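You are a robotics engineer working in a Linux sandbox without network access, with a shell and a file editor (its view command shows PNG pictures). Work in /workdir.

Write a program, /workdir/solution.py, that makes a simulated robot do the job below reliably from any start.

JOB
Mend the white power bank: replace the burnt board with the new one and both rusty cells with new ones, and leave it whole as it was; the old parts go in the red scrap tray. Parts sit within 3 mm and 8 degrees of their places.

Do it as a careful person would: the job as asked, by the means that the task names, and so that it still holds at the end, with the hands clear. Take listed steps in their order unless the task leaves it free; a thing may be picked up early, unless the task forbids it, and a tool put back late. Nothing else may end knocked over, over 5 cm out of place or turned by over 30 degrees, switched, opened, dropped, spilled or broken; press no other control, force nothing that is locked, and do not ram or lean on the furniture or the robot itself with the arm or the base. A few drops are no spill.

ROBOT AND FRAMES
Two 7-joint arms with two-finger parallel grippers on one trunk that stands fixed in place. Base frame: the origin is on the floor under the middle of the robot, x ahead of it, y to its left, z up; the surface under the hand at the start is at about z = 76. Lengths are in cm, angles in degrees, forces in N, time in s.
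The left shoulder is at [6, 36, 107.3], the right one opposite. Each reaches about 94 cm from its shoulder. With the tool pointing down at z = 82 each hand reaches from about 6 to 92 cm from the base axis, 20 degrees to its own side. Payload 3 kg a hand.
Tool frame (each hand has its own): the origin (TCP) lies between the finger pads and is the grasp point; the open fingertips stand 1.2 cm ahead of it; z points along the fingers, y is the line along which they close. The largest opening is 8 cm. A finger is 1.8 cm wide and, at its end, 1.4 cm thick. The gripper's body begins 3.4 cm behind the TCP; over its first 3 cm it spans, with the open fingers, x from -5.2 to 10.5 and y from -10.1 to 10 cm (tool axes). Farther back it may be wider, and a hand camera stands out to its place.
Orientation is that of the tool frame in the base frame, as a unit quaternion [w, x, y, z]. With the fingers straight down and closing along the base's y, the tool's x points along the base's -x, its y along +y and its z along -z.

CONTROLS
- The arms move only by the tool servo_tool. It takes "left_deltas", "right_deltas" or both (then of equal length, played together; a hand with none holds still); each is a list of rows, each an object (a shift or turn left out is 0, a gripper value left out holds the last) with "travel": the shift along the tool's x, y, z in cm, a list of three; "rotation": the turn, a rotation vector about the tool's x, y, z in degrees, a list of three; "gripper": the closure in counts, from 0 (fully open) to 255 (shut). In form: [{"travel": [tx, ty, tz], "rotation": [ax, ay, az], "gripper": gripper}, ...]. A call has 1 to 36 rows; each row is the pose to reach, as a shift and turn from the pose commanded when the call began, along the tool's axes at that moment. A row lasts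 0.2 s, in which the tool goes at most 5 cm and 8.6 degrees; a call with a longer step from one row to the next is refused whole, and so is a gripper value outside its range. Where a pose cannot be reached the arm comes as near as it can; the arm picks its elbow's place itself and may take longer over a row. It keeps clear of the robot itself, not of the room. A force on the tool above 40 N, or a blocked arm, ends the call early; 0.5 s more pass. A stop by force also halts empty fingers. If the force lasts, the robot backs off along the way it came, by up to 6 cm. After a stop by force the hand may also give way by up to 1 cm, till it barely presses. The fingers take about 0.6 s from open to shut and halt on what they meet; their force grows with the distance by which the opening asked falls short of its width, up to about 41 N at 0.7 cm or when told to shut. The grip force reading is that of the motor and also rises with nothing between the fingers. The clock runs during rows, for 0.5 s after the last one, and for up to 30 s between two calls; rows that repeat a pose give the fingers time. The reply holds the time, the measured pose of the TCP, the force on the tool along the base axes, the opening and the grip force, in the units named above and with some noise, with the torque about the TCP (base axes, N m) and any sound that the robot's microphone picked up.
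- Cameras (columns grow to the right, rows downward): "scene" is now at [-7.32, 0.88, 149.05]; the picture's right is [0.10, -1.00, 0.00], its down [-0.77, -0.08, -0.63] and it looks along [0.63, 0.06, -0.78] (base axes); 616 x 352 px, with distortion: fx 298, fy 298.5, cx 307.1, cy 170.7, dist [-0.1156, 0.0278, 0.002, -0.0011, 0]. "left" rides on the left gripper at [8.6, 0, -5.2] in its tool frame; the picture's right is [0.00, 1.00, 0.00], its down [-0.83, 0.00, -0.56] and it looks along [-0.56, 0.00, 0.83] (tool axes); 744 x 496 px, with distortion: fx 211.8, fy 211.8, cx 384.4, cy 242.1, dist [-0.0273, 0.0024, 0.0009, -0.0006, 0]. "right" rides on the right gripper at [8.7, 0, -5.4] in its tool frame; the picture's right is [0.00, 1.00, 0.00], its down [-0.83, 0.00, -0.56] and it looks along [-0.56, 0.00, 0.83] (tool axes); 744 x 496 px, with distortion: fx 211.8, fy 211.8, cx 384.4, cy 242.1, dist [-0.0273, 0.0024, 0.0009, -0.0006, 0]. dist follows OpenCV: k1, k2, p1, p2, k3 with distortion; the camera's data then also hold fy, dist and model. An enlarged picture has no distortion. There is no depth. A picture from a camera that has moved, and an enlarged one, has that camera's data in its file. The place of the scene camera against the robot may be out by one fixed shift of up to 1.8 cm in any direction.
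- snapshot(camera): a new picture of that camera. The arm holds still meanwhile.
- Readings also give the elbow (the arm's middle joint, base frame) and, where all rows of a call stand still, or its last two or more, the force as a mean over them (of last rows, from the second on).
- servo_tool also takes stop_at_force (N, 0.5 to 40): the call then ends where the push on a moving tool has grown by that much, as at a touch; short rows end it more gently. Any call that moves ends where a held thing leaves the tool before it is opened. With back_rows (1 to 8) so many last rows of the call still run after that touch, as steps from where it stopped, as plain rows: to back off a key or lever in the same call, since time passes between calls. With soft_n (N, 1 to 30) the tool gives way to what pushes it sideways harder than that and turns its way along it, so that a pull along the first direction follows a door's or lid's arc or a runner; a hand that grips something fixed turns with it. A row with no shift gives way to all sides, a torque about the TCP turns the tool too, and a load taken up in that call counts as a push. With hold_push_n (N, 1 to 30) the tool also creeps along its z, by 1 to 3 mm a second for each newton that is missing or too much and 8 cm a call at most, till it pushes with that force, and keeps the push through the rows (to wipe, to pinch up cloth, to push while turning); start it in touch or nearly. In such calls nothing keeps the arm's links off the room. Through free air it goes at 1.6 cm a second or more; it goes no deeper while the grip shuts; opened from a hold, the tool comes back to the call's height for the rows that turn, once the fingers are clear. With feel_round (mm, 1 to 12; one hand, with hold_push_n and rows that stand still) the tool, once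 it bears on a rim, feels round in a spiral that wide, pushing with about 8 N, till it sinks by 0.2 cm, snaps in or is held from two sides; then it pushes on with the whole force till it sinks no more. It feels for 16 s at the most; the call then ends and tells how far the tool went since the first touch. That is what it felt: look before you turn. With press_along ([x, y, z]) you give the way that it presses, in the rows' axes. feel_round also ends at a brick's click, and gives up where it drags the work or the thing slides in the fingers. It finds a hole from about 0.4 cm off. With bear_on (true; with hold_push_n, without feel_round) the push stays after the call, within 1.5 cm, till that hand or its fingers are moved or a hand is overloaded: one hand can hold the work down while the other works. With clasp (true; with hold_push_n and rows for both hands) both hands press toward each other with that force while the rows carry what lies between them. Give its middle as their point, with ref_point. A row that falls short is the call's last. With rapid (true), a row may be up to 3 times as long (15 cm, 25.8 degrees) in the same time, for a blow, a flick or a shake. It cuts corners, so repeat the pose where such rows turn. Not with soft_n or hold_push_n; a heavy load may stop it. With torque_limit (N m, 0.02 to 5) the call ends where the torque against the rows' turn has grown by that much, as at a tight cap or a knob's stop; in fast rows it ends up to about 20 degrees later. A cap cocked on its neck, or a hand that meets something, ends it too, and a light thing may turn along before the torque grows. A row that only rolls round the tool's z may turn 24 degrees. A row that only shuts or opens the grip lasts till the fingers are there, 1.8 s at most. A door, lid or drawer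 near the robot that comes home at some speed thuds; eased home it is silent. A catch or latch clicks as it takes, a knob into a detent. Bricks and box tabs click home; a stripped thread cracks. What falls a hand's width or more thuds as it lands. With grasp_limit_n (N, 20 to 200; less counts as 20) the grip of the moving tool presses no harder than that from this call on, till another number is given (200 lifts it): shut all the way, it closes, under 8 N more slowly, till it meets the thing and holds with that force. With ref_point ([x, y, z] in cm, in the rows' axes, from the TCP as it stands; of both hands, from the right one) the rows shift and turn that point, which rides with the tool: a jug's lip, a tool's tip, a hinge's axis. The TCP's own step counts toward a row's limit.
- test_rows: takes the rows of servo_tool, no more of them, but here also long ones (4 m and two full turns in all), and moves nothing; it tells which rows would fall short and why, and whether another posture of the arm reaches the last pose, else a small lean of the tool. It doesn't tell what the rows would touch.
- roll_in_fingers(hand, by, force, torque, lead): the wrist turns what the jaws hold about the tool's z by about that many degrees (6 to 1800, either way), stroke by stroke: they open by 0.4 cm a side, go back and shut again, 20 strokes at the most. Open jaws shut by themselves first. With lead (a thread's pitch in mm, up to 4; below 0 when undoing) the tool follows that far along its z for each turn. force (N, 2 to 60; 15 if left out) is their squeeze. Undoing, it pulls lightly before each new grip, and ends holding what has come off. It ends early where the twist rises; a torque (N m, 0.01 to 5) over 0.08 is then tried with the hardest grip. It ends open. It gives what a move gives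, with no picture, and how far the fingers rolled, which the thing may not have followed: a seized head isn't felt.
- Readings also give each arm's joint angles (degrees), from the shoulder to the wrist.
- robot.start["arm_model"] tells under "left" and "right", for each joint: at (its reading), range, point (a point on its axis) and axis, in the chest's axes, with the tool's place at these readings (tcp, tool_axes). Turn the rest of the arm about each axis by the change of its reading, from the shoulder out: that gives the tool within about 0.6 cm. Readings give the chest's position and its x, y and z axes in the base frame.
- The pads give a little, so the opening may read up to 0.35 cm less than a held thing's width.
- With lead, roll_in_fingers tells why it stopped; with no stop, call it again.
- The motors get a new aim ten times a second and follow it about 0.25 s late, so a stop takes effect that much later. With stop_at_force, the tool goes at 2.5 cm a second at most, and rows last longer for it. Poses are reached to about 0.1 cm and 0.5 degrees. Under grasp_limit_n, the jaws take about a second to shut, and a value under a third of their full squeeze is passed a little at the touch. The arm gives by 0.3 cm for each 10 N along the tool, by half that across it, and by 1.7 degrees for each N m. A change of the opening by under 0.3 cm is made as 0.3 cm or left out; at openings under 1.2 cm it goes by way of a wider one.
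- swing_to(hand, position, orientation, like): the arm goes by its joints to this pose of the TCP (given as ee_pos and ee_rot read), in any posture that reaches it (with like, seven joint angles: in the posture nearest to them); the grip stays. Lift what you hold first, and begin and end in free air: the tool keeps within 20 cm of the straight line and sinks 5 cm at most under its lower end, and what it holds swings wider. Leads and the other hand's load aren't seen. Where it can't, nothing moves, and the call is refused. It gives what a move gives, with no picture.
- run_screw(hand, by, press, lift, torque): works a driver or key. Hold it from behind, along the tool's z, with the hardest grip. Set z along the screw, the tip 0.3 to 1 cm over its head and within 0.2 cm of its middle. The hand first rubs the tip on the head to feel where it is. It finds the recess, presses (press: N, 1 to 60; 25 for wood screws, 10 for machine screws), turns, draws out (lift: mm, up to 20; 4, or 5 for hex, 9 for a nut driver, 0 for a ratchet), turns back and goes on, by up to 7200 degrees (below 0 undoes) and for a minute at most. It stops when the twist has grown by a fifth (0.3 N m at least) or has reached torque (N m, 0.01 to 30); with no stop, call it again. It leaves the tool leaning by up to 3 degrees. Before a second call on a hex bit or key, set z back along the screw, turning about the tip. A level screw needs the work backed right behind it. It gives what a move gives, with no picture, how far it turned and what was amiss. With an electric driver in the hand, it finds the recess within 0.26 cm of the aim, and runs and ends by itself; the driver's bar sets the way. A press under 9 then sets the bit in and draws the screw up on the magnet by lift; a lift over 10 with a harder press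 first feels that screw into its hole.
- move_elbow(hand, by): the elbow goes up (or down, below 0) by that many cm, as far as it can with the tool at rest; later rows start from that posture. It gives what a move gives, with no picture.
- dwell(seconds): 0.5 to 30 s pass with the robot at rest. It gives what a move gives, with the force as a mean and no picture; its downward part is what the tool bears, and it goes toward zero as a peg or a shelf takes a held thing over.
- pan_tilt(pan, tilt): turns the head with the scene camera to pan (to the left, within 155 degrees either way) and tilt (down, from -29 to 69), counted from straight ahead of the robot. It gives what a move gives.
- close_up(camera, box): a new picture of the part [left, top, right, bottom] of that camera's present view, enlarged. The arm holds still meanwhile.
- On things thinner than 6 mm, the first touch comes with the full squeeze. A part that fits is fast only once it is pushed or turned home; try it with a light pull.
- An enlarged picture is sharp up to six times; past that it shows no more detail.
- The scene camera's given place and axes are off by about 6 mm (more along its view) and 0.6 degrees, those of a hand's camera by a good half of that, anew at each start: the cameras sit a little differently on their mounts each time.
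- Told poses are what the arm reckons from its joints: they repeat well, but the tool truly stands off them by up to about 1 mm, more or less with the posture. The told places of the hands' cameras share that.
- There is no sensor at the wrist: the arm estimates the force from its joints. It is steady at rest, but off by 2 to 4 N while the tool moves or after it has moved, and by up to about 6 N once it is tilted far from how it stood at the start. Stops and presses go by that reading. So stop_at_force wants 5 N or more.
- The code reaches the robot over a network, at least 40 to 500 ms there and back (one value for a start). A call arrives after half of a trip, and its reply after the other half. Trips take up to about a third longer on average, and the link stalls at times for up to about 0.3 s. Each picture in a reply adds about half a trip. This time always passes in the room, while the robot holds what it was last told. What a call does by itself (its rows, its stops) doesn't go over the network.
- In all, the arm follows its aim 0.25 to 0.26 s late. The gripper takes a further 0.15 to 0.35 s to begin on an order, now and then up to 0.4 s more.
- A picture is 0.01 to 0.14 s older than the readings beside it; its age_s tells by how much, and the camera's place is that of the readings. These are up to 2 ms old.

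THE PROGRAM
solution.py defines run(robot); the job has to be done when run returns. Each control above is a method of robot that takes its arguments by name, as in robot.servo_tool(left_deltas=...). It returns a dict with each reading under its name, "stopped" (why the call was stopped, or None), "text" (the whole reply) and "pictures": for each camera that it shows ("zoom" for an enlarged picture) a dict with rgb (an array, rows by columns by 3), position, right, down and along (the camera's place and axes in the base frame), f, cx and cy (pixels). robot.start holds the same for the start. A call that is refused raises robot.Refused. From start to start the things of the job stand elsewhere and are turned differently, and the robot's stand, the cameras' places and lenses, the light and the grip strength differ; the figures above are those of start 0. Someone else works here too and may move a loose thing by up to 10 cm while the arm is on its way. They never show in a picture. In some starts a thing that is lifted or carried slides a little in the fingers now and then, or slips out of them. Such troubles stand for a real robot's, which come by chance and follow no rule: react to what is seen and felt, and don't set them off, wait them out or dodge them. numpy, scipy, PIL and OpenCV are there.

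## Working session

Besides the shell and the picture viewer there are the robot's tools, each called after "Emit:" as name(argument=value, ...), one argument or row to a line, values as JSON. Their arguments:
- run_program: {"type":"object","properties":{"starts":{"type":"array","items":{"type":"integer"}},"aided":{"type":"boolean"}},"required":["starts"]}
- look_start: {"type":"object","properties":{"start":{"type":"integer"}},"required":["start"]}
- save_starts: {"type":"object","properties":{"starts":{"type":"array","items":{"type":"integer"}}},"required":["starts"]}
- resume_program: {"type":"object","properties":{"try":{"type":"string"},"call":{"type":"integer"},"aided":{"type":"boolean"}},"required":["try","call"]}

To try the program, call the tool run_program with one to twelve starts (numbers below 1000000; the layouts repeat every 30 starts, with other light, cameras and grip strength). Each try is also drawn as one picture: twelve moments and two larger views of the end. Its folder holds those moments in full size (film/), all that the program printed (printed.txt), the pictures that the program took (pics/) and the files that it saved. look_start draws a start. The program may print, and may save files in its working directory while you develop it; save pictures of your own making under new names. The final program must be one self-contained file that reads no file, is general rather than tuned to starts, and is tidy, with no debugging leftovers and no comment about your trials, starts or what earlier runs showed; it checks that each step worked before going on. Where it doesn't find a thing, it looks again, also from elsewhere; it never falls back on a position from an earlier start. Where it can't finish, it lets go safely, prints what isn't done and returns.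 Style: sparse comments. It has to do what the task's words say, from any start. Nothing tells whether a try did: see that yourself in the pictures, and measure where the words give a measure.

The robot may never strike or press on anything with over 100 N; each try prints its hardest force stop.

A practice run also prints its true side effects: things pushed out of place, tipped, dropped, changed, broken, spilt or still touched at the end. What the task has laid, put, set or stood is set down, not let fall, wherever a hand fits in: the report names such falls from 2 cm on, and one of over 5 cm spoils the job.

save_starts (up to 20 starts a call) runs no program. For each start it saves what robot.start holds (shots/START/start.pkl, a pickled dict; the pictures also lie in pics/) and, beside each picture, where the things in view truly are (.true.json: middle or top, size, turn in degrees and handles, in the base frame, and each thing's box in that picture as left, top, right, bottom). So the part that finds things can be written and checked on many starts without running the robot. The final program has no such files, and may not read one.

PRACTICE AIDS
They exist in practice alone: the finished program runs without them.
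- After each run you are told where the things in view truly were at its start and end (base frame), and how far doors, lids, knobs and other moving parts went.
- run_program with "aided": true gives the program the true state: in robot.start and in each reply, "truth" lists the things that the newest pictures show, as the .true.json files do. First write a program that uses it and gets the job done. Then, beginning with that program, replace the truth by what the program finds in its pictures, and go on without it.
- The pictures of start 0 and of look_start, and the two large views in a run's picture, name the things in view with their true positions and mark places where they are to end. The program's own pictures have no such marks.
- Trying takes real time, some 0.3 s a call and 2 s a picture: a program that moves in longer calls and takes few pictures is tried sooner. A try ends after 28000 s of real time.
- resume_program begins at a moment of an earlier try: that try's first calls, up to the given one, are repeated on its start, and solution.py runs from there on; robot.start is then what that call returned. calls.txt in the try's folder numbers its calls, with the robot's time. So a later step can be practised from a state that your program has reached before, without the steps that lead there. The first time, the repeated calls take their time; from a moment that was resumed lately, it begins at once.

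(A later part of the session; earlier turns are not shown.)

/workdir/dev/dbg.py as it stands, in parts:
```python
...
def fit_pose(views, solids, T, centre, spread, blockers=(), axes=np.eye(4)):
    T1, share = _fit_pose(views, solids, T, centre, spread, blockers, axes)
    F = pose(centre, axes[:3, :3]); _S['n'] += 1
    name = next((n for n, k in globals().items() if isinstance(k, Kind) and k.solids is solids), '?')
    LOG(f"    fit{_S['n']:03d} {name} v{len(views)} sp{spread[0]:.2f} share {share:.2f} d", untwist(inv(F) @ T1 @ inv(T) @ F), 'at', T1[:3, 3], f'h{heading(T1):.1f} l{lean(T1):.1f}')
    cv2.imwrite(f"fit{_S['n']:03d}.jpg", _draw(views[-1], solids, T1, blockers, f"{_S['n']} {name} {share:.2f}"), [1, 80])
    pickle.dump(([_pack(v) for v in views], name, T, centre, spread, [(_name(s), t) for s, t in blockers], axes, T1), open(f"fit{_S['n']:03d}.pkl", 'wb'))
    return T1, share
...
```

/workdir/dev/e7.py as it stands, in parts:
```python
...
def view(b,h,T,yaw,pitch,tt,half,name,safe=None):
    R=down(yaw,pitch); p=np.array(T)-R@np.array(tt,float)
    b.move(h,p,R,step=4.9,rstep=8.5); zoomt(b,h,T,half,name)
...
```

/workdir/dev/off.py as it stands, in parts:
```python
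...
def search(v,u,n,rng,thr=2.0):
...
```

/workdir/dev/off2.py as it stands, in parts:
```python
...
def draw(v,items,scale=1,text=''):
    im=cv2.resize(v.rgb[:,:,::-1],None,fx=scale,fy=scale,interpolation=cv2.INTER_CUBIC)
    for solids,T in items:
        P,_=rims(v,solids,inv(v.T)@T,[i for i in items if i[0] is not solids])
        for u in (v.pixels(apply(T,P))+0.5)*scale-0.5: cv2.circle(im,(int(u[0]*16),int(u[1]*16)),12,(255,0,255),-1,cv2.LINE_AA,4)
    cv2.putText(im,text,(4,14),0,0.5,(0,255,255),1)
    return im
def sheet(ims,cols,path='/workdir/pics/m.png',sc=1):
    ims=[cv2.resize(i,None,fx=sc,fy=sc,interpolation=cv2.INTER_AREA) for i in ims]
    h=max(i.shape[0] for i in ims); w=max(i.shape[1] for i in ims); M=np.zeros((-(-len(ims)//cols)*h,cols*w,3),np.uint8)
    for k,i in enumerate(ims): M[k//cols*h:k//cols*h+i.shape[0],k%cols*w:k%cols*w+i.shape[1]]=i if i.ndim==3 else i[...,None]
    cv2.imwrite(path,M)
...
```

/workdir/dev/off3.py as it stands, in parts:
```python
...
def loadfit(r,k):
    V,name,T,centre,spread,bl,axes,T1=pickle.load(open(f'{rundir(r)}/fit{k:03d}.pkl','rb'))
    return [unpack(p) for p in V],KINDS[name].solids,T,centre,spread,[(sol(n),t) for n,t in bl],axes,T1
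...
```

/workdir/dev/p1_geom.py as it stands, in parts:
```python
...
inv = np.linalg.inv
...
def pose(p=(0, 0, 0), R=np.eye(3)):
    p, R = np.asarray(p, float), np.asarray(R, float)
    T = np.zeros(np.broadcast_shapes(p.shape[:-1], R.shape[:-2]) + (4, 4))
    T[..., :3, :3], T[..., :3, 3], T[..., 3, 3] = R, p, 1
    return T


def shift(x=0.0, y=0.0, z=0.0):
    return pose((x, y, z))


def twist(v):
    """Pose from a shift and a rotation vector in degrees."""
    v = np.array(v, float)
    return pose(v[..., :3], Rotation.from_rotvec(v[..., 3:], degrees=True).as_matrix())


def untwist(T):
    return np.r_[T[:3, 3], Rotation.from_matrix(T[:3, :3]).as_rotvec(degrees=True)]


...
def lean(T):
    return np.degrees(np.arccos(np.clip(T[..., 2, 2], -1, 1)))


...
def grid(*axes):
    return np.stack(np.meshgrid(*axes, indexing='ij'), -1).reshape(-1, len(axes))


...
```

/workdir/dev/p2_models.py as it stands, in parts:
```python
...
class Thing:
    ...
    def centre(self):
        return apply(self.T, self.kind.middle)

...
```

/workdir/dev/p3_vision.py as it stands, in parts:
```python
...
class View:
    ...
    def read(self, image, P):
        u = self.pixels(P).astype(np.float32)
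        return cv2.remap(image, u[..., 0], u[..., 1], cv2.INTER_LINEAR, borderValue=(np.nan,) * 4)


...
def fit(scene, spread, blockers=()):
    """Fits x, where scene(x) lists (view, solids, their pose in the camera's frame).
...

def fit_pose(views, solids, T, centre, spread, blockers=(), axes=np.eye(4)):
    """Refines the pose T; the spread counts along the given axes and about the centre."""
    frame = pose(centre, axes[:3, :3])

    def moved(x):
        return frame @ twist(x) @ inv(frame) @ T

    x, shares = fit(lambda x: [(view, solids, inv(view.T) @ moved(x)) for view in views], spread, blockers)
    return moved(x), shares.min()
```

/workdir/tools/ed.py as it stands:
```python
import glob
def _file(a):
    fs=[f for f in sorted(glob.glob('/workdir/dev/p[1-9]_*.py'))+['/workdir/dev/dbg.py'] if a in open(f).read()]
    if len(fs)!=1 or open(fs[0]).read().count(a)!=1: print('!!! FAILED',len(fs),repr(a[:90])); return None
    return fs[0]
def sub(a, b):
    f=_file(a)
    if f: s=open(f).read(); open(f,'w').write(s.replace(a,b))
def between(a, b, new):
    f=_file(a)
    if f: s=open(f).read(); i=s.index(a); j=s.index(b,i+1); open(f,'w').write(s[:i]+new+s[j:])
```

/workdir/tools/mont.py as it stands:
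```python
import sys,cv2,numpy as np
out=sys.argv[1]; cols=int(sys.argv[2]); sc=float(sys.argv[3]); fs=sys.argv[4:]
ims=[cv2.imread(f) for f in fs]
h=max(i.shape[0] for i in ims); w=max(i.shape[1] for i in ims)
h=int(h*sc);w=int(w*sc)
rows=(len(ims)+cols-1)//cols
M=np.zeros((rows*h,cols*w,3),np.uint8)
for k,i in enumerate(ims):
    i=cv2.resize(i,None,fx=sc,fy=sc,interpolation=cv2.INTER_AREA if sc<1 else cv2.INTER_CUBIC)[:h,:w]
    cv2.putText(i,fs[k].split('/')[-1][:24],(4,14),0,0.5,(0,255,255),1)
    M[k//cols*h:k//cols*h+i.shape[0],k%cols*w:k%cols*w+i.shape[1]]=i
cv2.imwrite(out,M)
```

```bash
cd /workdir; python tools/sm.py 61 70 78 79 62 | cut -c1-170; python tools/sm.py 89 84 | cut -c1-200
```

```text
== 023_start61 last step 14 [333 525s] END snap
  s6 @120 hold False [0.49 -0.01 0.59 -0.01 -2.58 0.01] w 1.71
  s6 @128 lower short -0.35 [-0.19 0.01 0.29 -0.24 0.24 -0.03]
  s11 @242 traces agree -0.45
  s11 @244 plan new board right (([1.7 , -1.72, 30. , 0. ]), 0.5, 0) [43.69 -24.01 78.26 -20.68 8.39 39.36]
  s11 @250 servo_tool {'stop_at_force': 7} STOP: touch row 3 [] [43.69, -24.09, 78.24] F [0.6, 2.0, 0.1] w 1.76
  s11 @267 plan new board right (([-0. , -1.6, 0. , 0. ]), 0.24, 0.0) [37.92 14.1 77.57 0.24 -0.18 89.64]
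== 023_start70 last step 14 [369 567s] END snap
  s9 @195 fit050 CELL v2 sp0.40 share 0.34 d [-0. 0. 0.01 0.04 -0.02 0.38] at [59.62 -11.67 75.97] h69.4 l0.1
  s9 @195 fit051 CELL v2 sp0.20 share 0.33 d [-0. 0. 0.01 0.04 -0.02 -0.03] at [59.62 -11.67 75.97] h69.0 l0.1
  s9 @195 fit052 CELL v2 sp0.40 share 0.34 d [-0. 0. 0.01 0.04 -0.02 0.38] at [59.62 -11.67 75.97] h69.4 l0.1
  s9 @195 fit053 CELL v2 sp0.80 share 0.33 d [-0. 0. 0.01 0.04 -0.02 0.55] at [59.62 -11.67 75.97] h69.6 l0.1
  s9 @195 LOST new cell in examine line 1068
  s9 @195 RECOVER new cell loose
  s9 @222 find CELL 1.21 (([59.31, -11.6 , 79.34]), 'h5 l1')
  s9 @225 plan new cell right (([-0. , -5.7, 0. , 0. ]), 1.75, 0.0) [59.31 -11.56 81.84 -0.8 -0.12 79.68]
  s11 @283 traces agree 0.38
  s11 @285 plan new board right (([-0. , -1.72, 32.85, -85.58]), 4.65, 0) [62.47 -21.88 77.73 -6.33 -42.2 172.16]
  s11 @291 servo_tool {'stop_at_force': 7} STOP: touch row 3 [] [62.59, -21.87, 77.68] F [0.0, -2.1, 3.8] w 6.01
  s11 @308 plan new board right (([-0. , -1.6, 0. , 0. ]), 0.24, 0.0) [56.01 -35.08 77.6 -0.1 -0.14 60.08]
== 023_start78 last step 14 [363 683s] END snap
  s8 @155 fit038 CELL v2 sp0.40 share 0.49 d [0.02 0.02 -0.02 0.43 -0.23 1.09] at [37.72 -9.69 75.97] h-68.2 l0.5
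  s9 @185 button_up False [-9.84 -0.46 -4.75]
  s9 @189 plan new cell left (([-0. , -5.7, -45. , 0. ]), 1.75, 0.0) [39.73 -11.8 77.55 1.5 -45.65 -178.12]
  s9 @212 plan new cell left (([-0. , -5.7, 0. , 0. ]), 1.75, 0.0) [37.96 -18.89 81.64 -0.25 -0.01 -74.78]
  s11 @268 traces agree 0.49
  s11 @272 plan new board left (([-1.7, -1.6, -0. , -180. ]), 0.5, 0) [61.38 -5.94 77.62 -0.57 0.36 -72.98]
  s11 @296 plan new board left (([-0. , -1.6, 0. , 0. ]), 0.24, 0.0) [42.33 -22.95 77.58 -0.87 -0.3 -149.53]
== 023_start79 last step 14 [325 510s] END snap
  s9 @183 plan new cell right (([-0. , -5.7, 20. , 0. ]), 1.75, 0.0) [72.53 -8. 81.71 -3.98 -19.81 167.83]
  s9 @204 plan new cell right (([-0. , -5.7, 0. , 0. ]), 1.75, 0.0) [68.02 -39.98 81.65 -0.07 -0.1 74.5 ]
  s11 @263 traces agree 0.50
== 023_start62 last step 14 [353 563s] END snap
  s11 @235 traces agree -0.50
  s11 @251 LOST new board in pick line 1204
  s11 @251 RECOVER new board loose
  s11 @279 find BOARD 1.07 (([43.82, -1.27, 76.61]), 'h-143 l0')
  s11 @283 traces agree 0.51
  s11 @286 plan new board left (([-0. , -1.6, 0. , 0. ]), 0.24, 0.0) [43.81 -1.29 77.51 -0.49 -0.01 34.96]
== 023_start89 last step 8 [259 413s] END NO SNAP
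  s8 @150 button_up True [11.48 0.05 12.06]
  s8 @150 plan new cell left None None
  s8 @154 plan new cell right (([-0. , -3.24, -69.28, 69.28]), 6.45, 0) [54.67 1.24 77.44 0.34 0.2 30.92]
  s8 @161 servo_tool {'stop_at_force': 7} STOP: touch row 2 [] [54.64, 1.34, 77.62] F [0.1, -0.8, 0.0] w 7.59
  s8 @181 plan new cell right None None
  s8 @181 plan new cell right None None
  s8 @183 plan new cell right (([-0. , -3.2, -90. , 0. ]), 1.75, 0) [64.05 -25.07 77.42 -0. -0.41 179.65]
  s8 @192 servo_tool {} STOP: stopped in row 5 (right hand): the held thing left the tool; the commanded pose is now the measured one [] [64.11, -25.08, 79.08] F [-0.3, -1.1, 1.0] w 0.0
  s8 @193 LOST new cell in pick line 1213
  s8 @193 RECOVER new cell loose
  s8 @222 find CELL 1.27 (([63.94, -24.78, 77.2 ]), 'h-11 l86')
  s8 @227 fit049 CELL v2 sp0.40 share 0.11 d [0.02 0. -0.04 0.07 -2.71 -0.81] at [60.88 -25.16 76.85] h-70.9 l89.6
  s8 @227 fit050 CELL v2 sp0.20 share 0.11 d [0.01 -0. -0.04 0.04 -2.48 0.32] at [60.87 -25.16 76.87] h12.7 l89.9
  s8 @227 fit051 CELL v2 sp0.40 share 0.11 d [0.02 0. -0.04 0.07 -2.71 -0.74] at [60.88 -25.16 76.85] h-69.7 l89.6
  s8 @227 fit052 CELL v2 sp0.80 share 0.11 d [0.03 -0.01 -0.04 -0.18 -2.83 7.78] at [60.88 -25.17 76.83] h87.5 l89.5
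  s8 @227 LOST new cell in examine line 1068
  s8 @227 RECOVER new cell loose
  s8 @253 find CELL 1.24 (([71.89, -24.6 , 77.08]), 'h-5 l87')
  s8 @258 button_up False [-20.31 -0.01 -5.61]
  s8 @258 plan new cell right None None
  s8 @258 plan new cell right None None
  s8 @258 plan new cell right None None
  s8 <run_path>.Trouble: there is no way to take the new cell
== 023_start84 last step 8 [182 339s] END NO SNAP
  s8 @156 button_up False [-9.62 -0.72 -5.55]
  s8 @158 plan new cell left (([-0. , -5.7, -45. , 0. ]), 1.75, 0.0) [32.64 -19.88 77.55 -0.31 -43.31 -180.41]
  s8 <run_path>.Trouble: the left arm is held up
```

```bash
cd /workdir && awk '/STEP 8/{f=1} f' runs/023_start65/log.txt | cut -c1-230 | head -70
```

```text
[153 294s] STEP 8 fitting the first new cell  (real 426s)
[155 294s]   plan new cell left (array([-0. , -5.7,  0. ,  0. ]), 1.75, 0.0) [ 42.27 -18.56  81.72  -1.1    0.88 -80.28]
[158 300s]     fit037 CELL v1 sp0.40 share 0.93 d [-0.14  0.21 -0.03  1.27  0.82 -1.75] at [ 42.43 -18.44  75.98] h-82.0 l0.3
[160 303s]     fit038 CELL v2 sp0.40 share 0.78 d [-0.   -0.01  0.01 -0.07 -0.03 -1.62] at [ 42.42 -18.44  75.99] h-83.6 l0.2
[163 311s]   picked new cell w 1.7 hold [-0.01  0.    0.02  0.    0.09  0.  ]
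[164 311s]   choose (array([ 55.06,   4.19,  84.48,  -0.02,  -0.12, -90.05]), 'lean 0')
[167 315s]     fit039 CELL v1 sp0.05 share 0.29 d [ 0.02 -0.    0.06  0.06 -0.01  0.  ] at [54.94  4.25 86.02] h-90.4 l0.5
[167 315s]     fit040 CELL v1 sp0.40 share 0.29 d [-0.23  0.01  0.3   0.06  4.6  -0.  ] at [54.95  4.46 85.8 ] h-90.4 l4.3
[167 315s]   hold True [-0.01  0.    0.02  0.    0.09  0.  ] w 1.7
[169 321s]     servo_tool {'stop_at_force': 7} STOP: stopped in row 2 (left hand): the force on the tool changed by as much as was asked; the commanded pose now lies on the row's line, as far along as the tool got [] [55.04, 4.17,
[170 321s]     fit041 CELL v1 sp0.05 share 0.22 d [ 0.01 -0.03  0.03  0.04  0.02  0.  ] at [55.01  4.14 82.14] h-90.2 l0.3
[170 321s]     fit042 CELL v1 sp0.40 share 0.31 d [ 0.06  0.03  0.28  0.01 -7.44 -0.  ] at [55.08  3.44 81.95] h-90.2 l7.8
[170 321s]   hold True [-0.01  0.    0.02  0.    0.09  0.  ] w 1.66
[170 321s]     fit043 BANK v1 sp0.10 share 0.91 d [ 0.01  0.01 -0.04  0.03  0.01  0.07] at [55.08  1.03 75.93] h-90.0 l0.2
[172 325s]     servo_tool {'stop_at_force': 7} STOP: stopped in row 1 (left hand): the force on the tool changed by as much as was asked; the commanded pose now lies on the row's line, as far along as the tool got [] [55.09, 4.17,
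[173 325s]     fit044 CELL v1 sp0.05 share 0.23 d [ 0.03 -0.01  0.02  0.01  0.11 -0.  ] at [55.08  4.21 81.48] h-89.7 l0.3
[173 325s]     fit045 CELL v1 sp0.40 share 0.37 d [ -0.48   0.01   0.73  -0.06 -10.67  -0.02] at [55.11  2.63 80.87] h-89.7 l10.5
[173 325s]   hold True [-0.01  0.    0.02  0.    0.09  0.  ] w 1.68
[173 325s]     fit046 BANK v1 sp0.10 share 0.91 d [ 0.02  0.    0.    0.02 -0.01  0.01] at [55.09  1.02 75.93] h-90.0 l0.2
[173 325s]   settled [ 0.    0.03  0.    0.14  0.1  -0.23]
[174 327s]     servo_tool {'stop_at_force': 7} STOP: stopped in row 1 (left hand): the force on the tool changed by as much as was asked; the commanded pose now lies on the row's line, as far along as the tool got [] [55.1, 4.16, 
[174 327s]   lower short 2.74 [-0.01  0.05 -2.74  0.17  0.18 -0.13]
[175 345s]     servo_tool {'hold_push_n': 10, 'feel_round': 3} STOP: None [] [54.93, 4.12, 87.15] F [1.5, -0.4, 7.9] w 1.68
[177 346s]   choose (array([ 55.06,   4.17,  84.45,  -0.02,  -0.17, -89.97]), 'lean 0')
[180 350s]     fit047 CELL v1 sp0.05 share 0.24 d [-0.   -0.05 -0.02  0.1   0.1   0.01] at [54.94  4.15 85.82] h-90.4 l0.4
[180 350s]     fit048 CELL v1 sp0.40 share 0.22 d [-0.09  0.03  0.71 -0.   -9.5  -0.01] at [55.03  3.1  85.18] h-90.5 l9.4
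[180 350s]   hold True [-0.01  0.    0.02  0.    0.09  0.  ] w 1.68
[182 356s]     servo_tool {'stop_at_force': 7} STOP: stopped in row 3 (left hand): the force on the tool changed by as much as was asked; the commanded pose now lies on the row's line, as far along as the tool got [] [54.97, 4.13,
[183 356s]     fit049 CELL v1 sp0.05 share 0.27 d [-0.   -0.03 -0.01  0.08 -0.05  0.  ] at [54.97  4.12 81.37] h-90.5 l0.3
[183 356s]     fit050 CELL v1 sp0.40 share 0.41 d [ -0.4    0.01   0.7    0.   -12.37   0.  ] at [55.02  2.5  80.8 ] h-90.5 l12.3
[183 356s]   hold True [-0.01  0.    0.02  0.    0.09  0.  ] w 1.68
[183 356s]     fit051 BANK v1 sp0.10 share 0.90 d [ 0.01  0.01  0.04  0.02 -0.01 -0.03] at [55.1   1.   75.97] h-90.0 l0.2
[185 360s]     servo_tool {'stop_at_force': 7} STOP: stopped in row 2 (left hand): the force on the tool changed by as much as was asked; the commanded pose now lies on the row's line, as far along as the tool got [] [55.07, 4.09,
[186 360s]     fit052 CELL v1 sp0.05 share 0.30 d [ 0.01  0.1   0.06 -0.22 -0.21 -0.02] at [55.23  4.07 81.29] h-89.9 l0.6
[186 360s]     fit053 CELL v1 sp0.40 share 0.33 d [-0.78  0.    1.03  0.1  -9.82  0.02] at [55.11  2.33 80.39] h-90.0 l9.8
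[186 360s]   hold True [-0.01  0.    0.02  0.    0.09  0.  ] w 1.68
[186 360s]     fit054 BANK v1 sp0.10 share 0.92 d [-0.01 -0.03 -0.02  0.01 -0.01  0.02] at [55.07  1.01 75.95] h-90.0 l0.2
[189 367s]   settled [ 0.   -0.01 -0.03 -0.12  0.2   0.02]
[190 369s]     servo_tool {'stop_at_force': 7} STOP: stopped in row 1 (left hand): the force on the tool changed by as much as was asked; the commanded pose now lies on the row's line, as far along as the tool got [] [55.13, 4.18,
[190 369s]   lower short 2.56 [ 0.01  0.1  -2.56 -0.12  0.2   0.02]
[191 386s]     servo_tool {'hold_push_n': 10, 'feel_round': 3} STOP: None [] [54.97, 4.09, 87.03] F [0.3, -0.2, 6.2] w 1.68
[193 388s]   choose (array([ 55.04,   4.17,  84.47,  -0.04,  -0.2 , -89.98]), 'lean 0')
[196 391s]     fit055 CELL v1 sp0.05 share 0.23 d [-0.02  0.07 -0.02 -0.12 -0.04 -0.01] at [55.15  4.13 85.81] h-88.9 l0.6
[196 391s]     fit056 CELL v1 sp0.40 share 0.25 d [ -0.39  -0.01  -0.17   0.05 -11.67   0.01] at [55.07  2.6  86.07] h-89.0 l11.2
[196 391s]   hold True [-0.01  0.    0.02  0.    0.09  0.  ] w 1.68
[198 397s]     servo_tool {'stop_at_force': 7} STOP: stopped in row 3 (left hand): the force on the tool changed by as much as was asked; the commanded pose now lies on the row's line, as far along as the tool got [] [55.01, 4.03,
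[199 397s]     fit057 CELL v1 sp0.05 share 0.21 d [-0.    0.02 -0.   -0.04 -0.03 -0.  ] at [55.06  4.06 81.32] h-89.0 l0.5
[199 397s]     fit058 CELL v1 sp0.40 share 0.26 d [-0.94  0.    1.16 -0.01 -9.99 -0.01] at [55.07  2.14 80.23] h-89.0 l9.5
[199 397s]   hold True [-0.01  0.    0.02  0.    0.09  0.  ] w 1.68
[199 397s]     fit059 BANK v1 sp0.10 share 0.90 d [ 0.02  0.02 -0.01  0.01 -0.01 -0.03] at [55.09  0.99 75.94] h-90.0 l0.2
[201 401s]     servo_tool {'stop_at_force': 7} STOP: stopped in row 2 (left hand): the force on the tool changed by as much as was asked; the commanded pose now lies on the row's line, as far along as the tool got [] [55.04, 4.1, 
[202 401s]     fit060 CELL v1 sp0.05 share 0.26 d [-0.01  0.02 -0.03 -0.01  0.12 -0.  ] at [55.09  4.09 81.33] h-90.0 l0.3
[202 401s]     fit061 CELL v1 sp0.40 share 0.39 d [-0.91  0.02  1.15 -0.06 -9.6  -0.01] at [55.09  2.22 80.24] h-90.0 l9.6
[202 401s]   hold True [-0.01  0.    0.02  0.    0.09  0.  ] w 1.68
[202 401s]     fit062 BANK v1 sp0.10 share 0.91 d [-0.   -0.01  0.01  0.01 -0.01  0.02] at [55.08  1.   75.95] h-90.0 l0.2
[204 406s]   settled [ 0.02 -0.03 -0.01  0.13 -0.03  0.  ]
[205 408s]     servo_tool {'stop_at_force': 7} STOP: stopped in row 1 (left hand): the force on the tool changed by as much as was asked; the commanded pose now lies on the row's line, as far along as the tool got [] [55.1, 4.12, 
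[205 408s]   lower short 2.54 [-0.04  0.06 -2.54  0.13 -0.03  0.  ]
[206 425s]     servo_tool {'hold_push_n': 10, 'feel_round': 3} STOP: None [] [54.92, 4.0, 87.04] F [1.6, 1.2, 8.1] w 1.68
[208 427s]   choose (array([ 55.05,   4.15,  84.47,  -0.05,  -0.21, -90.  ]), 'lean 0')
[211 430s]     fit063 CELL v1 sp0.05 share 0.23 d [-0.01 -0.02 -0.01  0.   -0.03 -0.  ] at [55.    4.07 85.83] h-89.7 l0.5
[211 430s]     fit064 CELL v1 sp0.40 share 0.28 d [  0.19  -0.03   0.57   0.09 -15.62   0.02] at [54.99  2.74 85.45] h-89.8 l15.3
[211 430s]   hold True [-0.01  0.    0.02  0.    0.09  0.  ] w 1.68
[213 436s]     servo_tool {'stop_at_force': 7} STOP: stopped in row 3 (left hand): the force on the tool changed by as much as was asked; the commanded pose now lies on the row's line, as far along as the tool got [] [55.08, 4.07,
[214 436s]     fit065 CELL v1 sp0.05 share 0.34 d [-0.02  0.08  0.02 -0.15 -0.29 -0.01] at [55.24  4.01 81.3 ] h-89.7 l0.8
[214 436s]     fit066 CELL v1 sp0.40 share 0.42 d [-0.18  0.06  0.77 -0.1  -3.58 -0.02] at [55.21  3.53 80.56] h-89.7 l3.6
[214 436s]   hold True [-0.01  0.    0.02  0.    0.09  0.  ] w 1.68
[214 436s]     fit067 BANK v1 sp0.10 share 0.92 d [-0.03  0.01  0.02 -0.   -0.    0.01] at [55.09  1.02 75.97] h-90.0 l0.2
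[216 440s]     servo_tool {'stop_at_force': 7} STOP: stopped in row 2 (left hand): the force on the tool changed by as much as was asked; the commanded pose now lies on the row's line, as far along as the tool got [] [55.09, 4.06,
[217 440s]     fit068 CELL v1 sp0.05 share 0.25 d [-0.    0.1   0.04 -0.22 -0.1  -0.01] at [55.24  4.04 81.27] h-90.1 l0.5
```

```bash
cd /workdir && python tools/mont.py pics/m.png 3 0.8 runs/023_start65/fit039.jpg runs/023_start65/fit041.jpg runs/023_start65/fit047.jpg runs/023_start70/fit050.jpg runs/023_start89/fit049.jpg runs/023_start78/fit038.jpg; awk '/STEP 11/{f=1} f' runs/023_start62/log.txt | cut -c1-200 | head -16; tail -28 runs/023_start84/log.txt | cut -c1-200; sed -n 176,196p runs/023_start89/calls.txt | cut -c1-150; grep -n '^\[1[5-9][0-9] ' runs/023_start89/log.txt | cut -c1-180 | head -40
```

```text
[231 368s] STEP 11 fitting the new board  (real 588s)
[233 371s]     fit073 BOARD v1 sp0.40 share 0.83 d [ 0.09  0.07 -0.05 -1.97 -0.15 -1.82] at [44.19 -7.5  75.98] h-145.4 l1.9
[235 373s]     fit074 BOARD v2 sp0.40 share 0.77 d [-0.   -0.03 -0.    2.83 -0.29  0.05] at [44.19 -7.5  75.97] h-145.4 l1.1
[235 373s]   traces agree -0.50
[238 377s]   plan new board left (array([-0. , -1.6,  0. ,  0. ]), 0.24, 0.0) [44.19 -7.47 77.57 -1.05 -0.06 34.63]
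[241 382s]     fit075 BOARD v1 sp0.40 share 0.85 d [ 0.2  -0.   -0.03 -0.77 -0.55  0.13] at [44.37 -7.39 75.94] h34.8 l1.7
[243 384s]     fit076 BOARD v2 sp0.40 share 0.78 d [0.   0.01 0.02 1.11 0.08 0.06] at [44.36 -7.37 75.96] h34.8 l0.6
[248 394s]   settled [ 0.   -0.01  0.11 -0.14  0.08 -0.2 ]
[251 399s]   LOST new board in pick line 1204
[251 399s]   RECOVER new board loose
[279 432s]     likeness SHELL [1.03]
[279 432s]     likeness TRAY [0.98]
[279 432s]     find BOARD 1.07 (array([43.82, -1.27, 76.61]), 'h-143 l0')
[281 438s]     fit077 BOARD v1 sp0.40 share 0.82 d [-0.02 -0.04 -0.07  2.28  0.39 -2.48] at [43.82 -1.3  75.95] h34.9 l2.0
[283 440s]     fit078 BOARD v2 sp0.40 share 0.82 d [-0.    0.02 -0.04 -2.35  0.05  0.02] at [43.81 -1.3  75.91] h35.0 l0.5
[283 440s]   traces agree 0.51
    or self.take(thing, self.seats) and self.seat(thing))
       ~~~~~~~~~^^^^^^^^^^^^^^^^^^^
  File "solution.py", line 1247, in take
    if norm(other.centre - thing.centre) < 14 and self.move_aside(other):
                                                  ~~~~~~~~~~~~~~~^^^^^^^
  File "solution.py", line 1259, in move_aside
    if not self.lay(thing, goals):
           ~~~~~~~~^^^^^^^^^^^^^^
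  File "solution.py", line 1554, in g
    try: r = f(self, *a, **k)
             ~^^^^^^^^^^^^^^^
  File "solution.py", line 1290, in lay
    self.hover(goal @ inv(arm.hold), 3)
    ~~~~~~~~~~^^^^^^^^^^^^^^^^^^^^^^^^^
  File "solution.py", line 1554, in g
    try: r = f(self, *a, **k)
             ~^^^^^^^^^^^^^^^
  File "solution.py", line 927, in hover
    raise Trouble(f'the {arm.side} arm is held up')
<run_path>.Trouble: the left arm is held up

[173 315s]     fit043 CELL v1 sp0.05 share 0.92 d [-0.01 -0.    0.01  0.07 -0.1  -0.17] at [ 38.42 -19.92  87.88] h-30.8 l90.4
[173 315s]     fit044 CELL v1 sp0.40 share 0.90 d [ 0.01 -0.   -0.    0.08 -0.7  -0.19] at [ 38.42 -19.92  87.84] h-127.6 l89.8
[173 315s]   hold True [-0.59 -0.    0.48  0.08  0.11 -0.17] w 1.73
[174 315s]   choose (array([  40.43,   32.49,   81.62,  -39.11,   22.48, -120.14]), 'lean 0')
[178 328s]     servo_tool {'stop_at_force': 6} STOP: stopped in row 17 (left hand): the force on the tool changed by as much as was asked; the commanded pose now lies on the row's line, as far along a
[178 328s]   lower short -0.12 [-0.13  0.03  0.04  0.    0.11  0.  ]
[182 339s] END
176 287.0 s servo_tool
177 291.4 s servo_tool
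178 294.2 s servo_tool
179 295.5 s servo_tool
180 297.6 s servo_tool
181 297.7 s close_up
182 300.0 s test_rows
183 300.1 s test_rows
184 301.8 s servo_tool
185 305.3 s servo_tool
186 305.5 s close_up
187 307.2 s servo_tool
188 307.4 s close_up
189 309.0 s servo_tool
190 311.7 s servo_tool
191 313.1 s servo_tool
192 314.5 s servo_tool
193 316.0 s servo_tool
194 317.4 s servo_tool
195 318.9 s servo_tool
196 323.8 s servo_tool
96:[150 246s]     fit038 CELL v2 sp0.40 share 0.87 d [-0.08  0.   -0.01 -0.08 -1.24  0.27] at [56.33 -1.53 76.76] h-8.7 l89.6
97:[150 246s]   button_up True [11.48  0.05 12.06]
98:[150 246s]   plan new cell left None None
99:[150 246s]   plan new cell left None None
100:[154 252s]   plan new cell right (array([ -0.  ,  -3.24, -69.28,  69.28]), 6.45, 0) [54.67  1.24 77.44  0.34  0.2  30.92]
101:[157 258s]     fit039 CELL v1 sp0.40 share 0.94 d [-0.09 -0.   -0.02 -0.16  0.25 -0.22] at [56.35 -1.55 76.86] h64.6 l89.9
102:[159 260s]     fit040 CELL v2 sp0.40 share 0.93 d [ 0.03 -0.    0.01 -0.   -0.05  0.17] at [56.35 -1.54 76.84] h106.3 l89.8
103:[161 264s]     servo_tool {'stop_at_force': 7} STOP: stopped in row 2 (right hand): the force on the tool changed by as much as was asked; the commanded pose now lies on the ro
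104:[167 275s]   settled [-0.03 -0.01 -0.19  0.26 -0.17  0.11]
105:[169 279s]   picked new cell w 6.44 hold [0.01 0.   0.76 0.   0.47 0.  ]
106:[171 280s]     fit041 CELL v1 sp0.05 share 0.95 d [-0.02  0.01 -0.02 -0.22 -0.05  0.31] at [56.06 -1.5  79.33] h147.2 l89.2
107:[171 280s]     fit042 CELL v1 sp0.40 share 0.90 d [ 0.07 -0.01 -0.06 -0.13 -1.41  0.01] at [56.04 -1.55 79.37] h65.4 l89.3
108:[171 280s]   hold True [-0.01  0.02  0.74 -0.22  0.42  0.31] w 6.44
109:[172 280s]   choose (array([ 63.99, -25.05,  77.66,   0.42,  -0.22,  90.31]), 'lean 90')
110:[175 285s]     fit043 CELL v1 sp0.05 share 0.90 d [ 0.02  0.01 -0.01 -0.07 -0.05  0.04] at [ 67.23 -25.04  85.73] h-128.8 l89.9
111:[175 285s]     fit044 CELL v1 sp0.40 share 0.92 d [ 0.05  0.01  0.   -0.07 -3.52  0.05] at [ 67.22 -25.02  85.72] h91.8 l89.9
112:[175 285s]   hold True [ 0.02  0.01  0.73 -0.07  0.37  0.04] w 6.44
113:[178 294s]     servo_tool {'stop_at_force': 6} STOP: stopped in row 11 (right hand): the force on the tool changed by as much as was asked; the commanded pose now lies on the r
114:[178 294s]   lower short -0.08 [ 0.    0.    0.08  0.17 -0.03  0.21]
115:[181 298s]     fit045 CELL v1 sp0.20 share 0.94 d [-0.    0.03 -0.03  0.14  0.24  1.16] at [ 67.25 -25.09  76.86] h-70.4 l90.4
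116:[181 298s]   plan new cell right None None
117:[181 298s]   plan new cell right None None
118:[183 298s]   plan new cell right (array([ -0. ,  -3.2, -90. ,   0. ]), 1.75, 0) [ 64.05 -25.07  77.42  -0.    -0.41 179.65]
119:[186 305s]     fit046 CELL v1 sp0.40 share 0.96 d [-0.11 -0.03 -0.02 -0.42  0.9   0.68] at [ 67.26 -25.04  77.03] h-27.7 l91.3
120:[188 307s]     fit047 CELL v2 sp0.40 share 0.77 d [ 0.01  0.01  0.   -0.22  0.   -3.18] at [ 67.26 -25.04  77.02] h62.6 l91.3
121:[192 314s]     servo_tool {} STOP: stopped in row 5 (right hand): the held thing left the tool; the commanded pose is now the measured one [] [64.11, -25.08, 79.08] F [-0.3, -1
122:[193 316s]   LOST new cell in pick line 1213
123:[193 316s]   RECOVER new cell loose
```

View /workdir/pics/m.png

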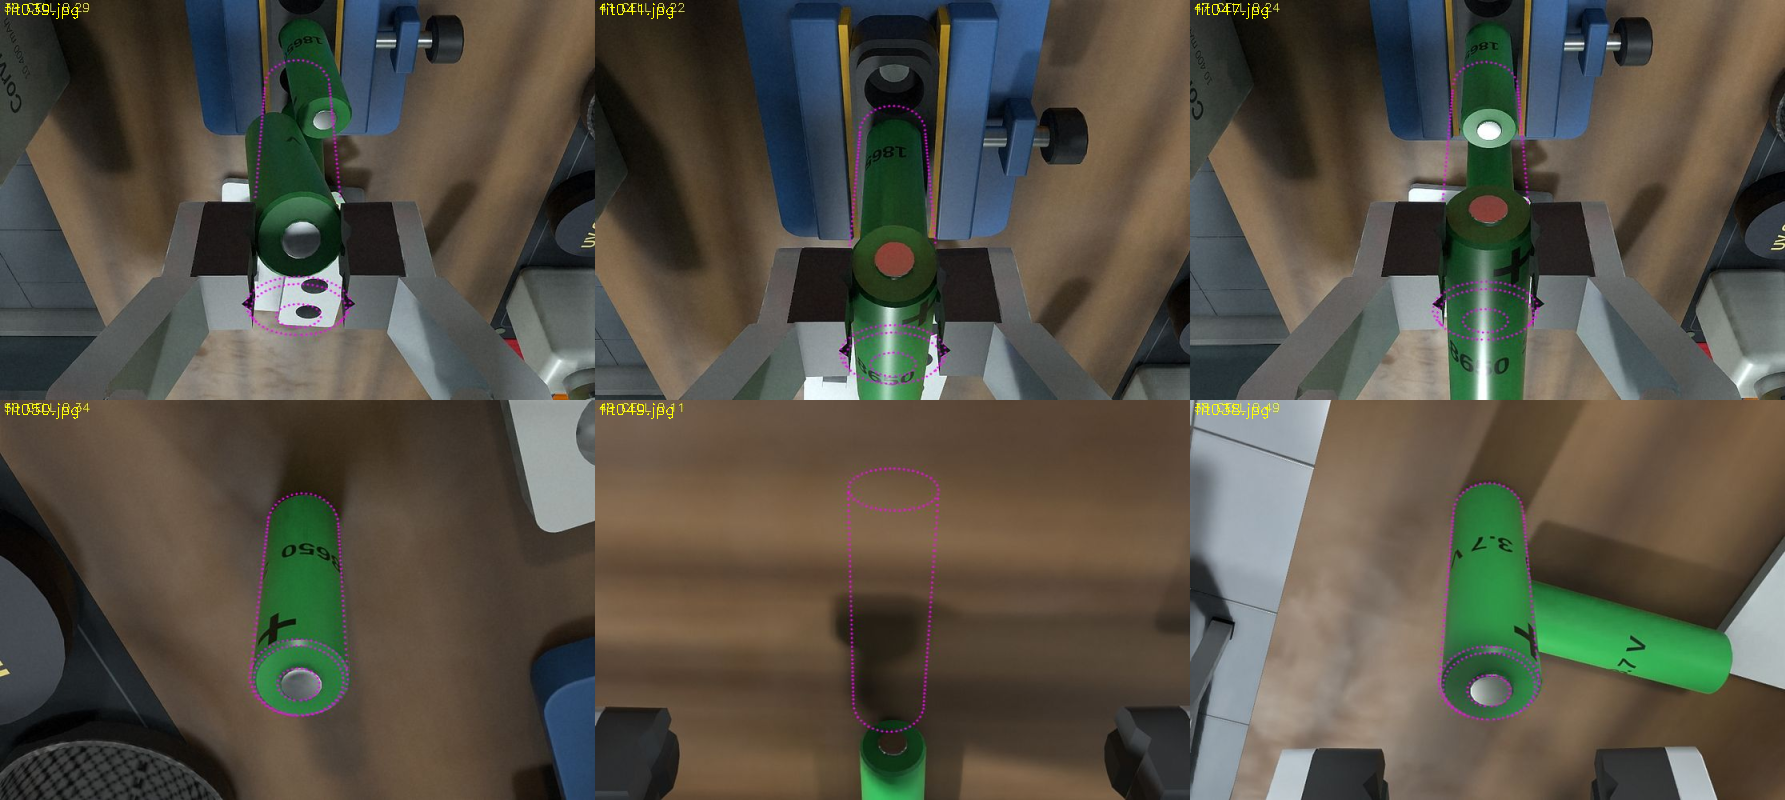

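```bash
cd /workdir && cat > dev/t10.py <<'E'
exec(open('/workdir/dev/off3.py').read())
ims=[]
for r,k in (('023_start70',50),('023_start78',38),('023_start89',47)):
    V,sol_,T,c,sp,bl,ax,T1=loadfit(r,k)
    for v in V:
        Tv,s=fit_pose([v],sol_,T1,c,sp,bl,ax); print(r,k,round(v.f),s,untwist(inv(T1)@Tv))
        ims.append(draw(v,[(sol_,T1)],1))
sheet(ims,3,sc=0.8)
E
python dev/t10.py; python - <<'E'
import glob,re,collections,numpy as np
D=collections.defaultdict(list)
for f in glob.glob('/workdir/runs/02[23]_*/log.txt'):
    if '023_start65' in f: continue
    k=0
    for l in open(f):
        m=re.search(r'STEP (\d+)',l)
        if m: k=int(m[1])
        m=re.search(r'fit\d+ (\w+) (v\d) sp(\S+) share (\S+)',l)
        if m and k!=12: D[m[1],m[2],m[3]].append(float(m[4]))
for k,v in sorted(D.items()):
    if len(v)>5: print(k,len(v),np.percentile(v,[0,5,25,50,100]).round(2))
E
```

```text
023_start70 50 994 0.9288256227758007 [-0.    -0.006 -0.013 -0.045  0.024 -0.012]
023_start70 50 909 0.9216589861751152 [ 0.061  0.033 -0.047 -0.073 -0.154  0.976]
023_start78 38 980 0.9469964664310954 [-0.03  -0.046  0.021 -0.419  0.231 -0.378]
023_start78 38 823 0.8986175115207373 [-0.001  0.003 -0.009 -0.415 -0.036  0.367]
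023_start89 47 506 0.9491525423728814 [ 0.031 -0.001  0.078  0.096  0.627 -0.664]
023_start89 47 711 0.8954248366013072 [ 0.087  0.026  0.061  0.135 -0.433 -0.255]
('BANK', 'v1', '0.10') 216 [0.71 0.8  0.83 0.86 0.93]
('BANK', 'v1', '0.50') 15 [0.89 0.9  0.92 0.95 0.98]
('BOARD', 'v1', '0.05') 79 [0.53 0.6  0.72 0.73 0.94]
('BOARD', 'v1', '0.10') 11 [0.72 0.74 0.77 0.81 0.84]
('BOARD', 'v1', '0.15') 15 [0.77 0.8  0.82 0.83 0.87]
('BOARD', 'v1', '0.20') 8 [0.77 0.79 0.83 0.84 0.87]
('BOARD', 'v1', '0.40') 114 [0.55 0.63 0.73 0.76 0.94]
('BOARD', 'v2', '0.40') 40 [0.45 0.55 0.75 0.78 0.86]
('CELL', 'v1', '0.05') 153 [0.62 0.75 0.85 0.89 0.97]
('CELL', 'v1', '0.10') 24 [0.8  0.85 0.89 0.91 0.96]
('CELL', 'v1', '0.20') 9 [0.87 0.88 0.89 0.91 0.94]
('CELL', 'v1', '0.40') 199 [0.66 0.77 0.86 0.9  0.98]
('CELL', 'v2', '0.20') 8 [0.11 0.19 0.46 0.6  0.73]
('CELL', 'v2', '0.40') 54 [0.11 0.34 0.71 0.83 0.98]
('CELL', 'v2', '0.80') 8 [0.11 0.19 0.5  0.62 0.74]
('SHELL', 'v1', '0.05') 30 [0.87 0.88 0.93 0.94 1.  ]
('SHELL', 'v1', '0.20') 15 [0.86 0.9  0.97 0.99 1.  ]
('SHELL', 'v1', '0.40') 30 [0.86 0.88 0.93 0.94 1.  ]
('SPACER', 'v1', '0.05') 66 [0.67 0.82 0.86 0.88 0.94]
('SPACER', 'v1', '0.06') 22 [0.71 0.73 0.9  0.9  0.97]
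('SPACER', 'v1', '0.10') 12 [0.8  0.81 0.86 0.88 0.94]
('SPACER', 'v1', '0.20') 15 [0.91 0.92 0.93 0.93 0.96]
('SPACER', 'v1', '0.40') 78 [0.67 0.82 0.87 0.89 0.95]
('SPACER', 'v2', '0.40') 13 [0.67 0.67 0.84 0.9  0.95]
('TRAY', 'v1', '0.20') 50 [0.72 0.78 0.92 0.94 1.  ]
('TRAY', 'v1', '0.50') 65 [0.81 0.89 0.95 0.97 1.  ]
```

View /workdir/pics/m.png

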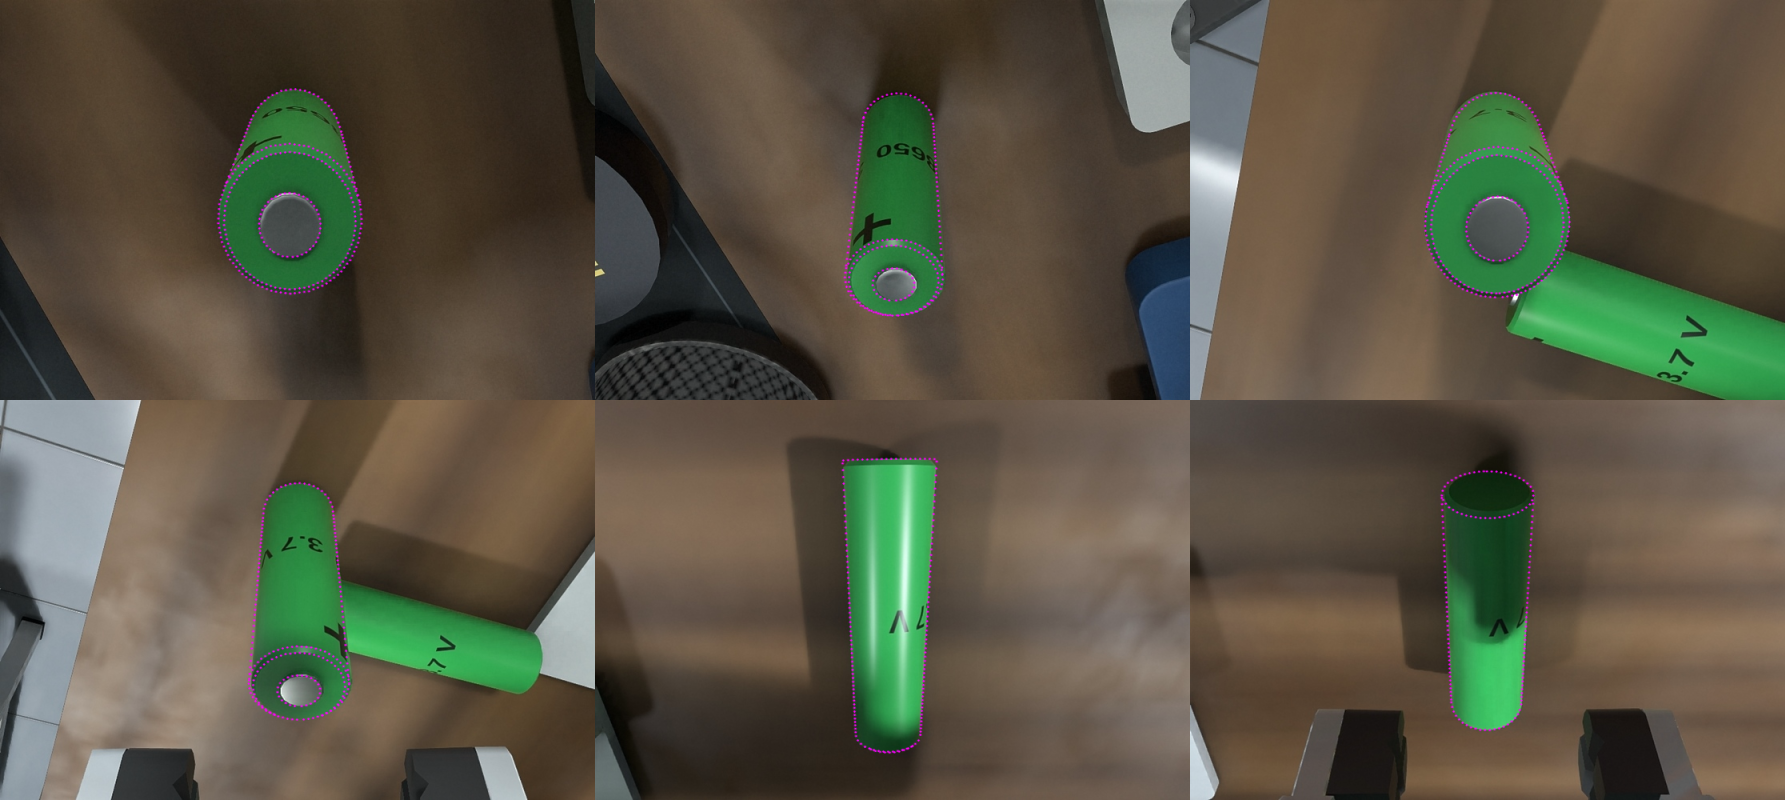

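```bash
cd /workdir && python - <<'E'
exec(open('tools/ed.py').read())
s=open('dev/p3_vision.py').read()
i=s.index('def fit_pose(')
s=s[:i]+'''def fit_pose(views, solids, T, centre, spread, blockers=(), axes=np.eye(4)):
    """Refines the pose T; the spread counts along the given axes and about the centre.

    The arm's readings are not exact, so each view but the last may shift a little.
    """
    frame = pose(centre, axes[:3, :3])

    def moved(x):
        return frame @ twist(x[:6]) @ inv(frame) @ T

    def scene(x):
        offsets = [*x[6:].reshape(-1, 2), (0, 0)]
        return [(view, solids, shift(*offset) @ inv(view.T) @ moved(x)) for view, offset in zip(views, offsets)]

    x, shares = fit(scene, [*spread] + [0.05, 0.05] * (len(views) - 1), blockers)
    return moved(x), shares.min()
'''
open('dev/p3_vision.py','w').write(s)
E
cat > dev/t11.py <<'E'
exec(open('/workdir/dev/off3.py').read())
import re
for d in sorted(glob.glob('/workdir/runs/02[23]_*')):
    out=[]
    for m in re.finditer(r'fit(\d+) (\w+) v2 sp0.40 share (\S+)',open(d+'/log.txt').read()):
        if float(m[3])<0.72 and m[2]!='SHELL':
            V,sol_,T,c,sp,bl,ax,T1=loadfit(d.split('/')[-1],int(m[1]))
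            Tv,s=fit_pose(V,sol_,T,c,sp,bl,ax); print(d[-7:],m[1],m[2],m[3],'->',s.round(2),untwist(inv(T1)@Tv).round(2),Tv[:3,3].round(2),lean(Tv).round(1))
ims=[]
V,sol_,T,c,sp,bl,ax,T1=loadfit('023_start65',39)
res=[]
for dx,dz,p in grid((-0.7,0,0.7),(0,0.7,1.4),(-15,0,15)):
    t=time.time(); T0=ax@twist((dx,0,dz,0,p,0))@inv(ax)@T
    Tv,s=fit_pose(V,sol_,T0,c,(0.35,0.05,0.35,3,7,1),bl,ax); res.append((s,Tv)); print(dx,dz,p,s.round(2),untwist(inv(ax)@Tv@inv(T)@ax).round(2),round(time.time()-t,2)) if s>0.45 else 0
res.sort(key=lambda r:-r[0])
sheet([draw(V[0],[(sol_,T_)],1,str(s)) for s,T_ in res[:2]],2)
E
python dev/t11.py
```

```text
start31 050 CELL 0.59 -> 0.92 [-0.06  0.    0.03 -0.33 -0.02 -1.32] [ 36.95 -19.48  75.95] 0.2
start31 052 CELL 0.62 -> 0.92 [-0.08  0.    0.06 -0.27  0.02 -2.49] [ 36.95 -19.48  75.95] 0.2
start31 065 SPACER 0.67 -> 0.9 [-0.    0.01  0.   -0.34  0.06  0.16] [54.05 42.02 75.97] 0.3
start31 067 SPACER 0.67 -> 0.9 [-0.    0.01  0.   -0.34  0.06  0.16] [54.05 42.02 75.97] 0.3
start31 080 BOARD 0.55 -> 0.83 [ 0.01 -0.05  0.01  0.28 -0.13 -0.02] [ 45.32 -22.85  76.78] 12.7
start31 082 BOARD 0.55 -> 0.83 [ 0.01 -0.05  0.01  0.28 -0.13 -0.01] [ 45.32 -22.85  76.78] 12.7
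start34 050 CELL 0.60 -> 0.91 [-0.03  0.02  0.02 -0.05 -0.06 -1.37] [71.88  6.78 75.95] 0.2
start34 052 CELL 0.60 -> 0.91 [-0.03  0.02  0.02 -0.05 -0.06 -1.37] [71.88  6.78 75.95] 0.2
start34 077 BOARD 0.45 -> 0.8 [-0.   -0.08  0.01 -0.63 -0.02 -0.07] [ 64.96 -20.19  76.83] 12.6
start34 079 BOARD 0.46 -> 0.8 [ 0.   -0.   -0.    3.36 -0.   -0.1 ] [ 64.96 -20.19  76.83] 12.6
start46 097 BOARD 0.60 -> 0.61 [-0.    0.01 -0.01  0.22 -0.01  0.  ] [ 58.33 -10.54  76.76] 23.8
start46 099 BOARD 0.60 -> 0.61 [-0.    0.01 -0.01  0.21 -0.    0.  ] [ 58.33 -10.54  76.76] 23.8
start46 107 BOARD 0.71 -> 0.72 [ 0.02  0.01  0.01  0.28  0.06 -0.02] [48.07 -8.03 76.  ] 0.1
start46 109 BOARD 0.70 -> 0.71 [ 0.02  0.01  0.01  0.27  0.09 -0.02] [48.07 -8.03 76.  ] 0.1
start49 050 CELL 0.71 -> 0.81 [ 0.07  0.02 -0.05  0.33 -0.38  0.22] [72.4  -7.91 75.98] 0.7
start49 052 CELL 0.71 -> 0.8 [ 0.08  0.02 -0.05  0.35 -0.45  0.23] [72.39 -7.91 75.98] 0.8
start54 089 BOARD 0.68 -> 0.72 [ 0.02 -0.02 -0.01 -0.97  0.1  -0.05] [ 41.09 -30.32  76.73] 10.7
start54 091 BOARD 0.70 -> 0.72 [ 0.02 -0.02 -0.01 -1.03  0.09 -0.05] [ 41.1  -30.32  76.73] 10.7
start70 050 CELL 0.34 -> 0.89 [ 0.01  0.04 -0.01 -0.05  0.02 -0.39] [ 59.59 -11.64  75.96] 0.1
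start70 052 CELL 0.34 -> 0.89 [ 0.01  0.04 -0.01 -0.05  0.02 -0.41] [ 59.59 -11.64  75.96] 0.1
start78 038 CELL 0.49 -> 0.9 [-0.04  0.    0.   -0.41  0.22 -0.57] [37.71 -9.65 75.97] 0.1
start78 040 CELL 0.54 -> 0.89 [-0.04  0.    0.   -0.42  0.22 -0.78] [37.71 -9.65 75.97] 0.1
start78 062 CELL 0.60 -> 0.93 [-0.04 -0.    0.   -0.43  0.35 -2.12] [ 37.94 -18.78  75.95] 0.1
start78 064 CELL 0.59 -> 0.93 [-0.04 -0.01  0.   -0.45  0.35 -2.23] [ 37.94 -18.78  75.95] 0.1
start89 049 CELL 0.11 -> 0.15 [-0.22 -0.02  0.06 -0.06  3.01  1.25] [ 60.93 -25.17  77.08] 92.7
start89 051 CELL 0.11 -> 0.12 [-0.   -0.02 -0.01 -0.01  0.07 -0.24] [ 60.87 -25.18  76.85] 89.7
-0.7 1.4 -15.0 0.91 [ -0.14  -0.04   1.37   7.89 -26.07  -1.15] 0.23
-0.7 1.4 15.0 0.46 [-0.92 -0.02  1.8   1.32 -1.23  0.04] 0.26
0.0 0.7 -15.0 0.61 [  0.29  -0.04   1.13   6.64 -20.35  -0.49] 0.25
0.0 0.7 0.0 0.49 [  0.5    0.     1.03   1.37 -16.85   0.07] 0.44
0.0 1.4 -15.0 0.78 [ -0.23  -0.02   1.4    6.51 -28.    -0.28] 0.2
0.0 1.4 0.0 0.48 [ 0.21  0.08  1.55 -3.82 -6.18  0.02] 0.26
0.7 0.7 -15.0 0.5 [  0.57  -0.05   0.94   9.45 -17.9   -0.68] 0.53
0.7 1.4 -15.0 0.51 [  0.23   0.18   1.12  -6.48 -23.04   0.7 ] 0.36
```

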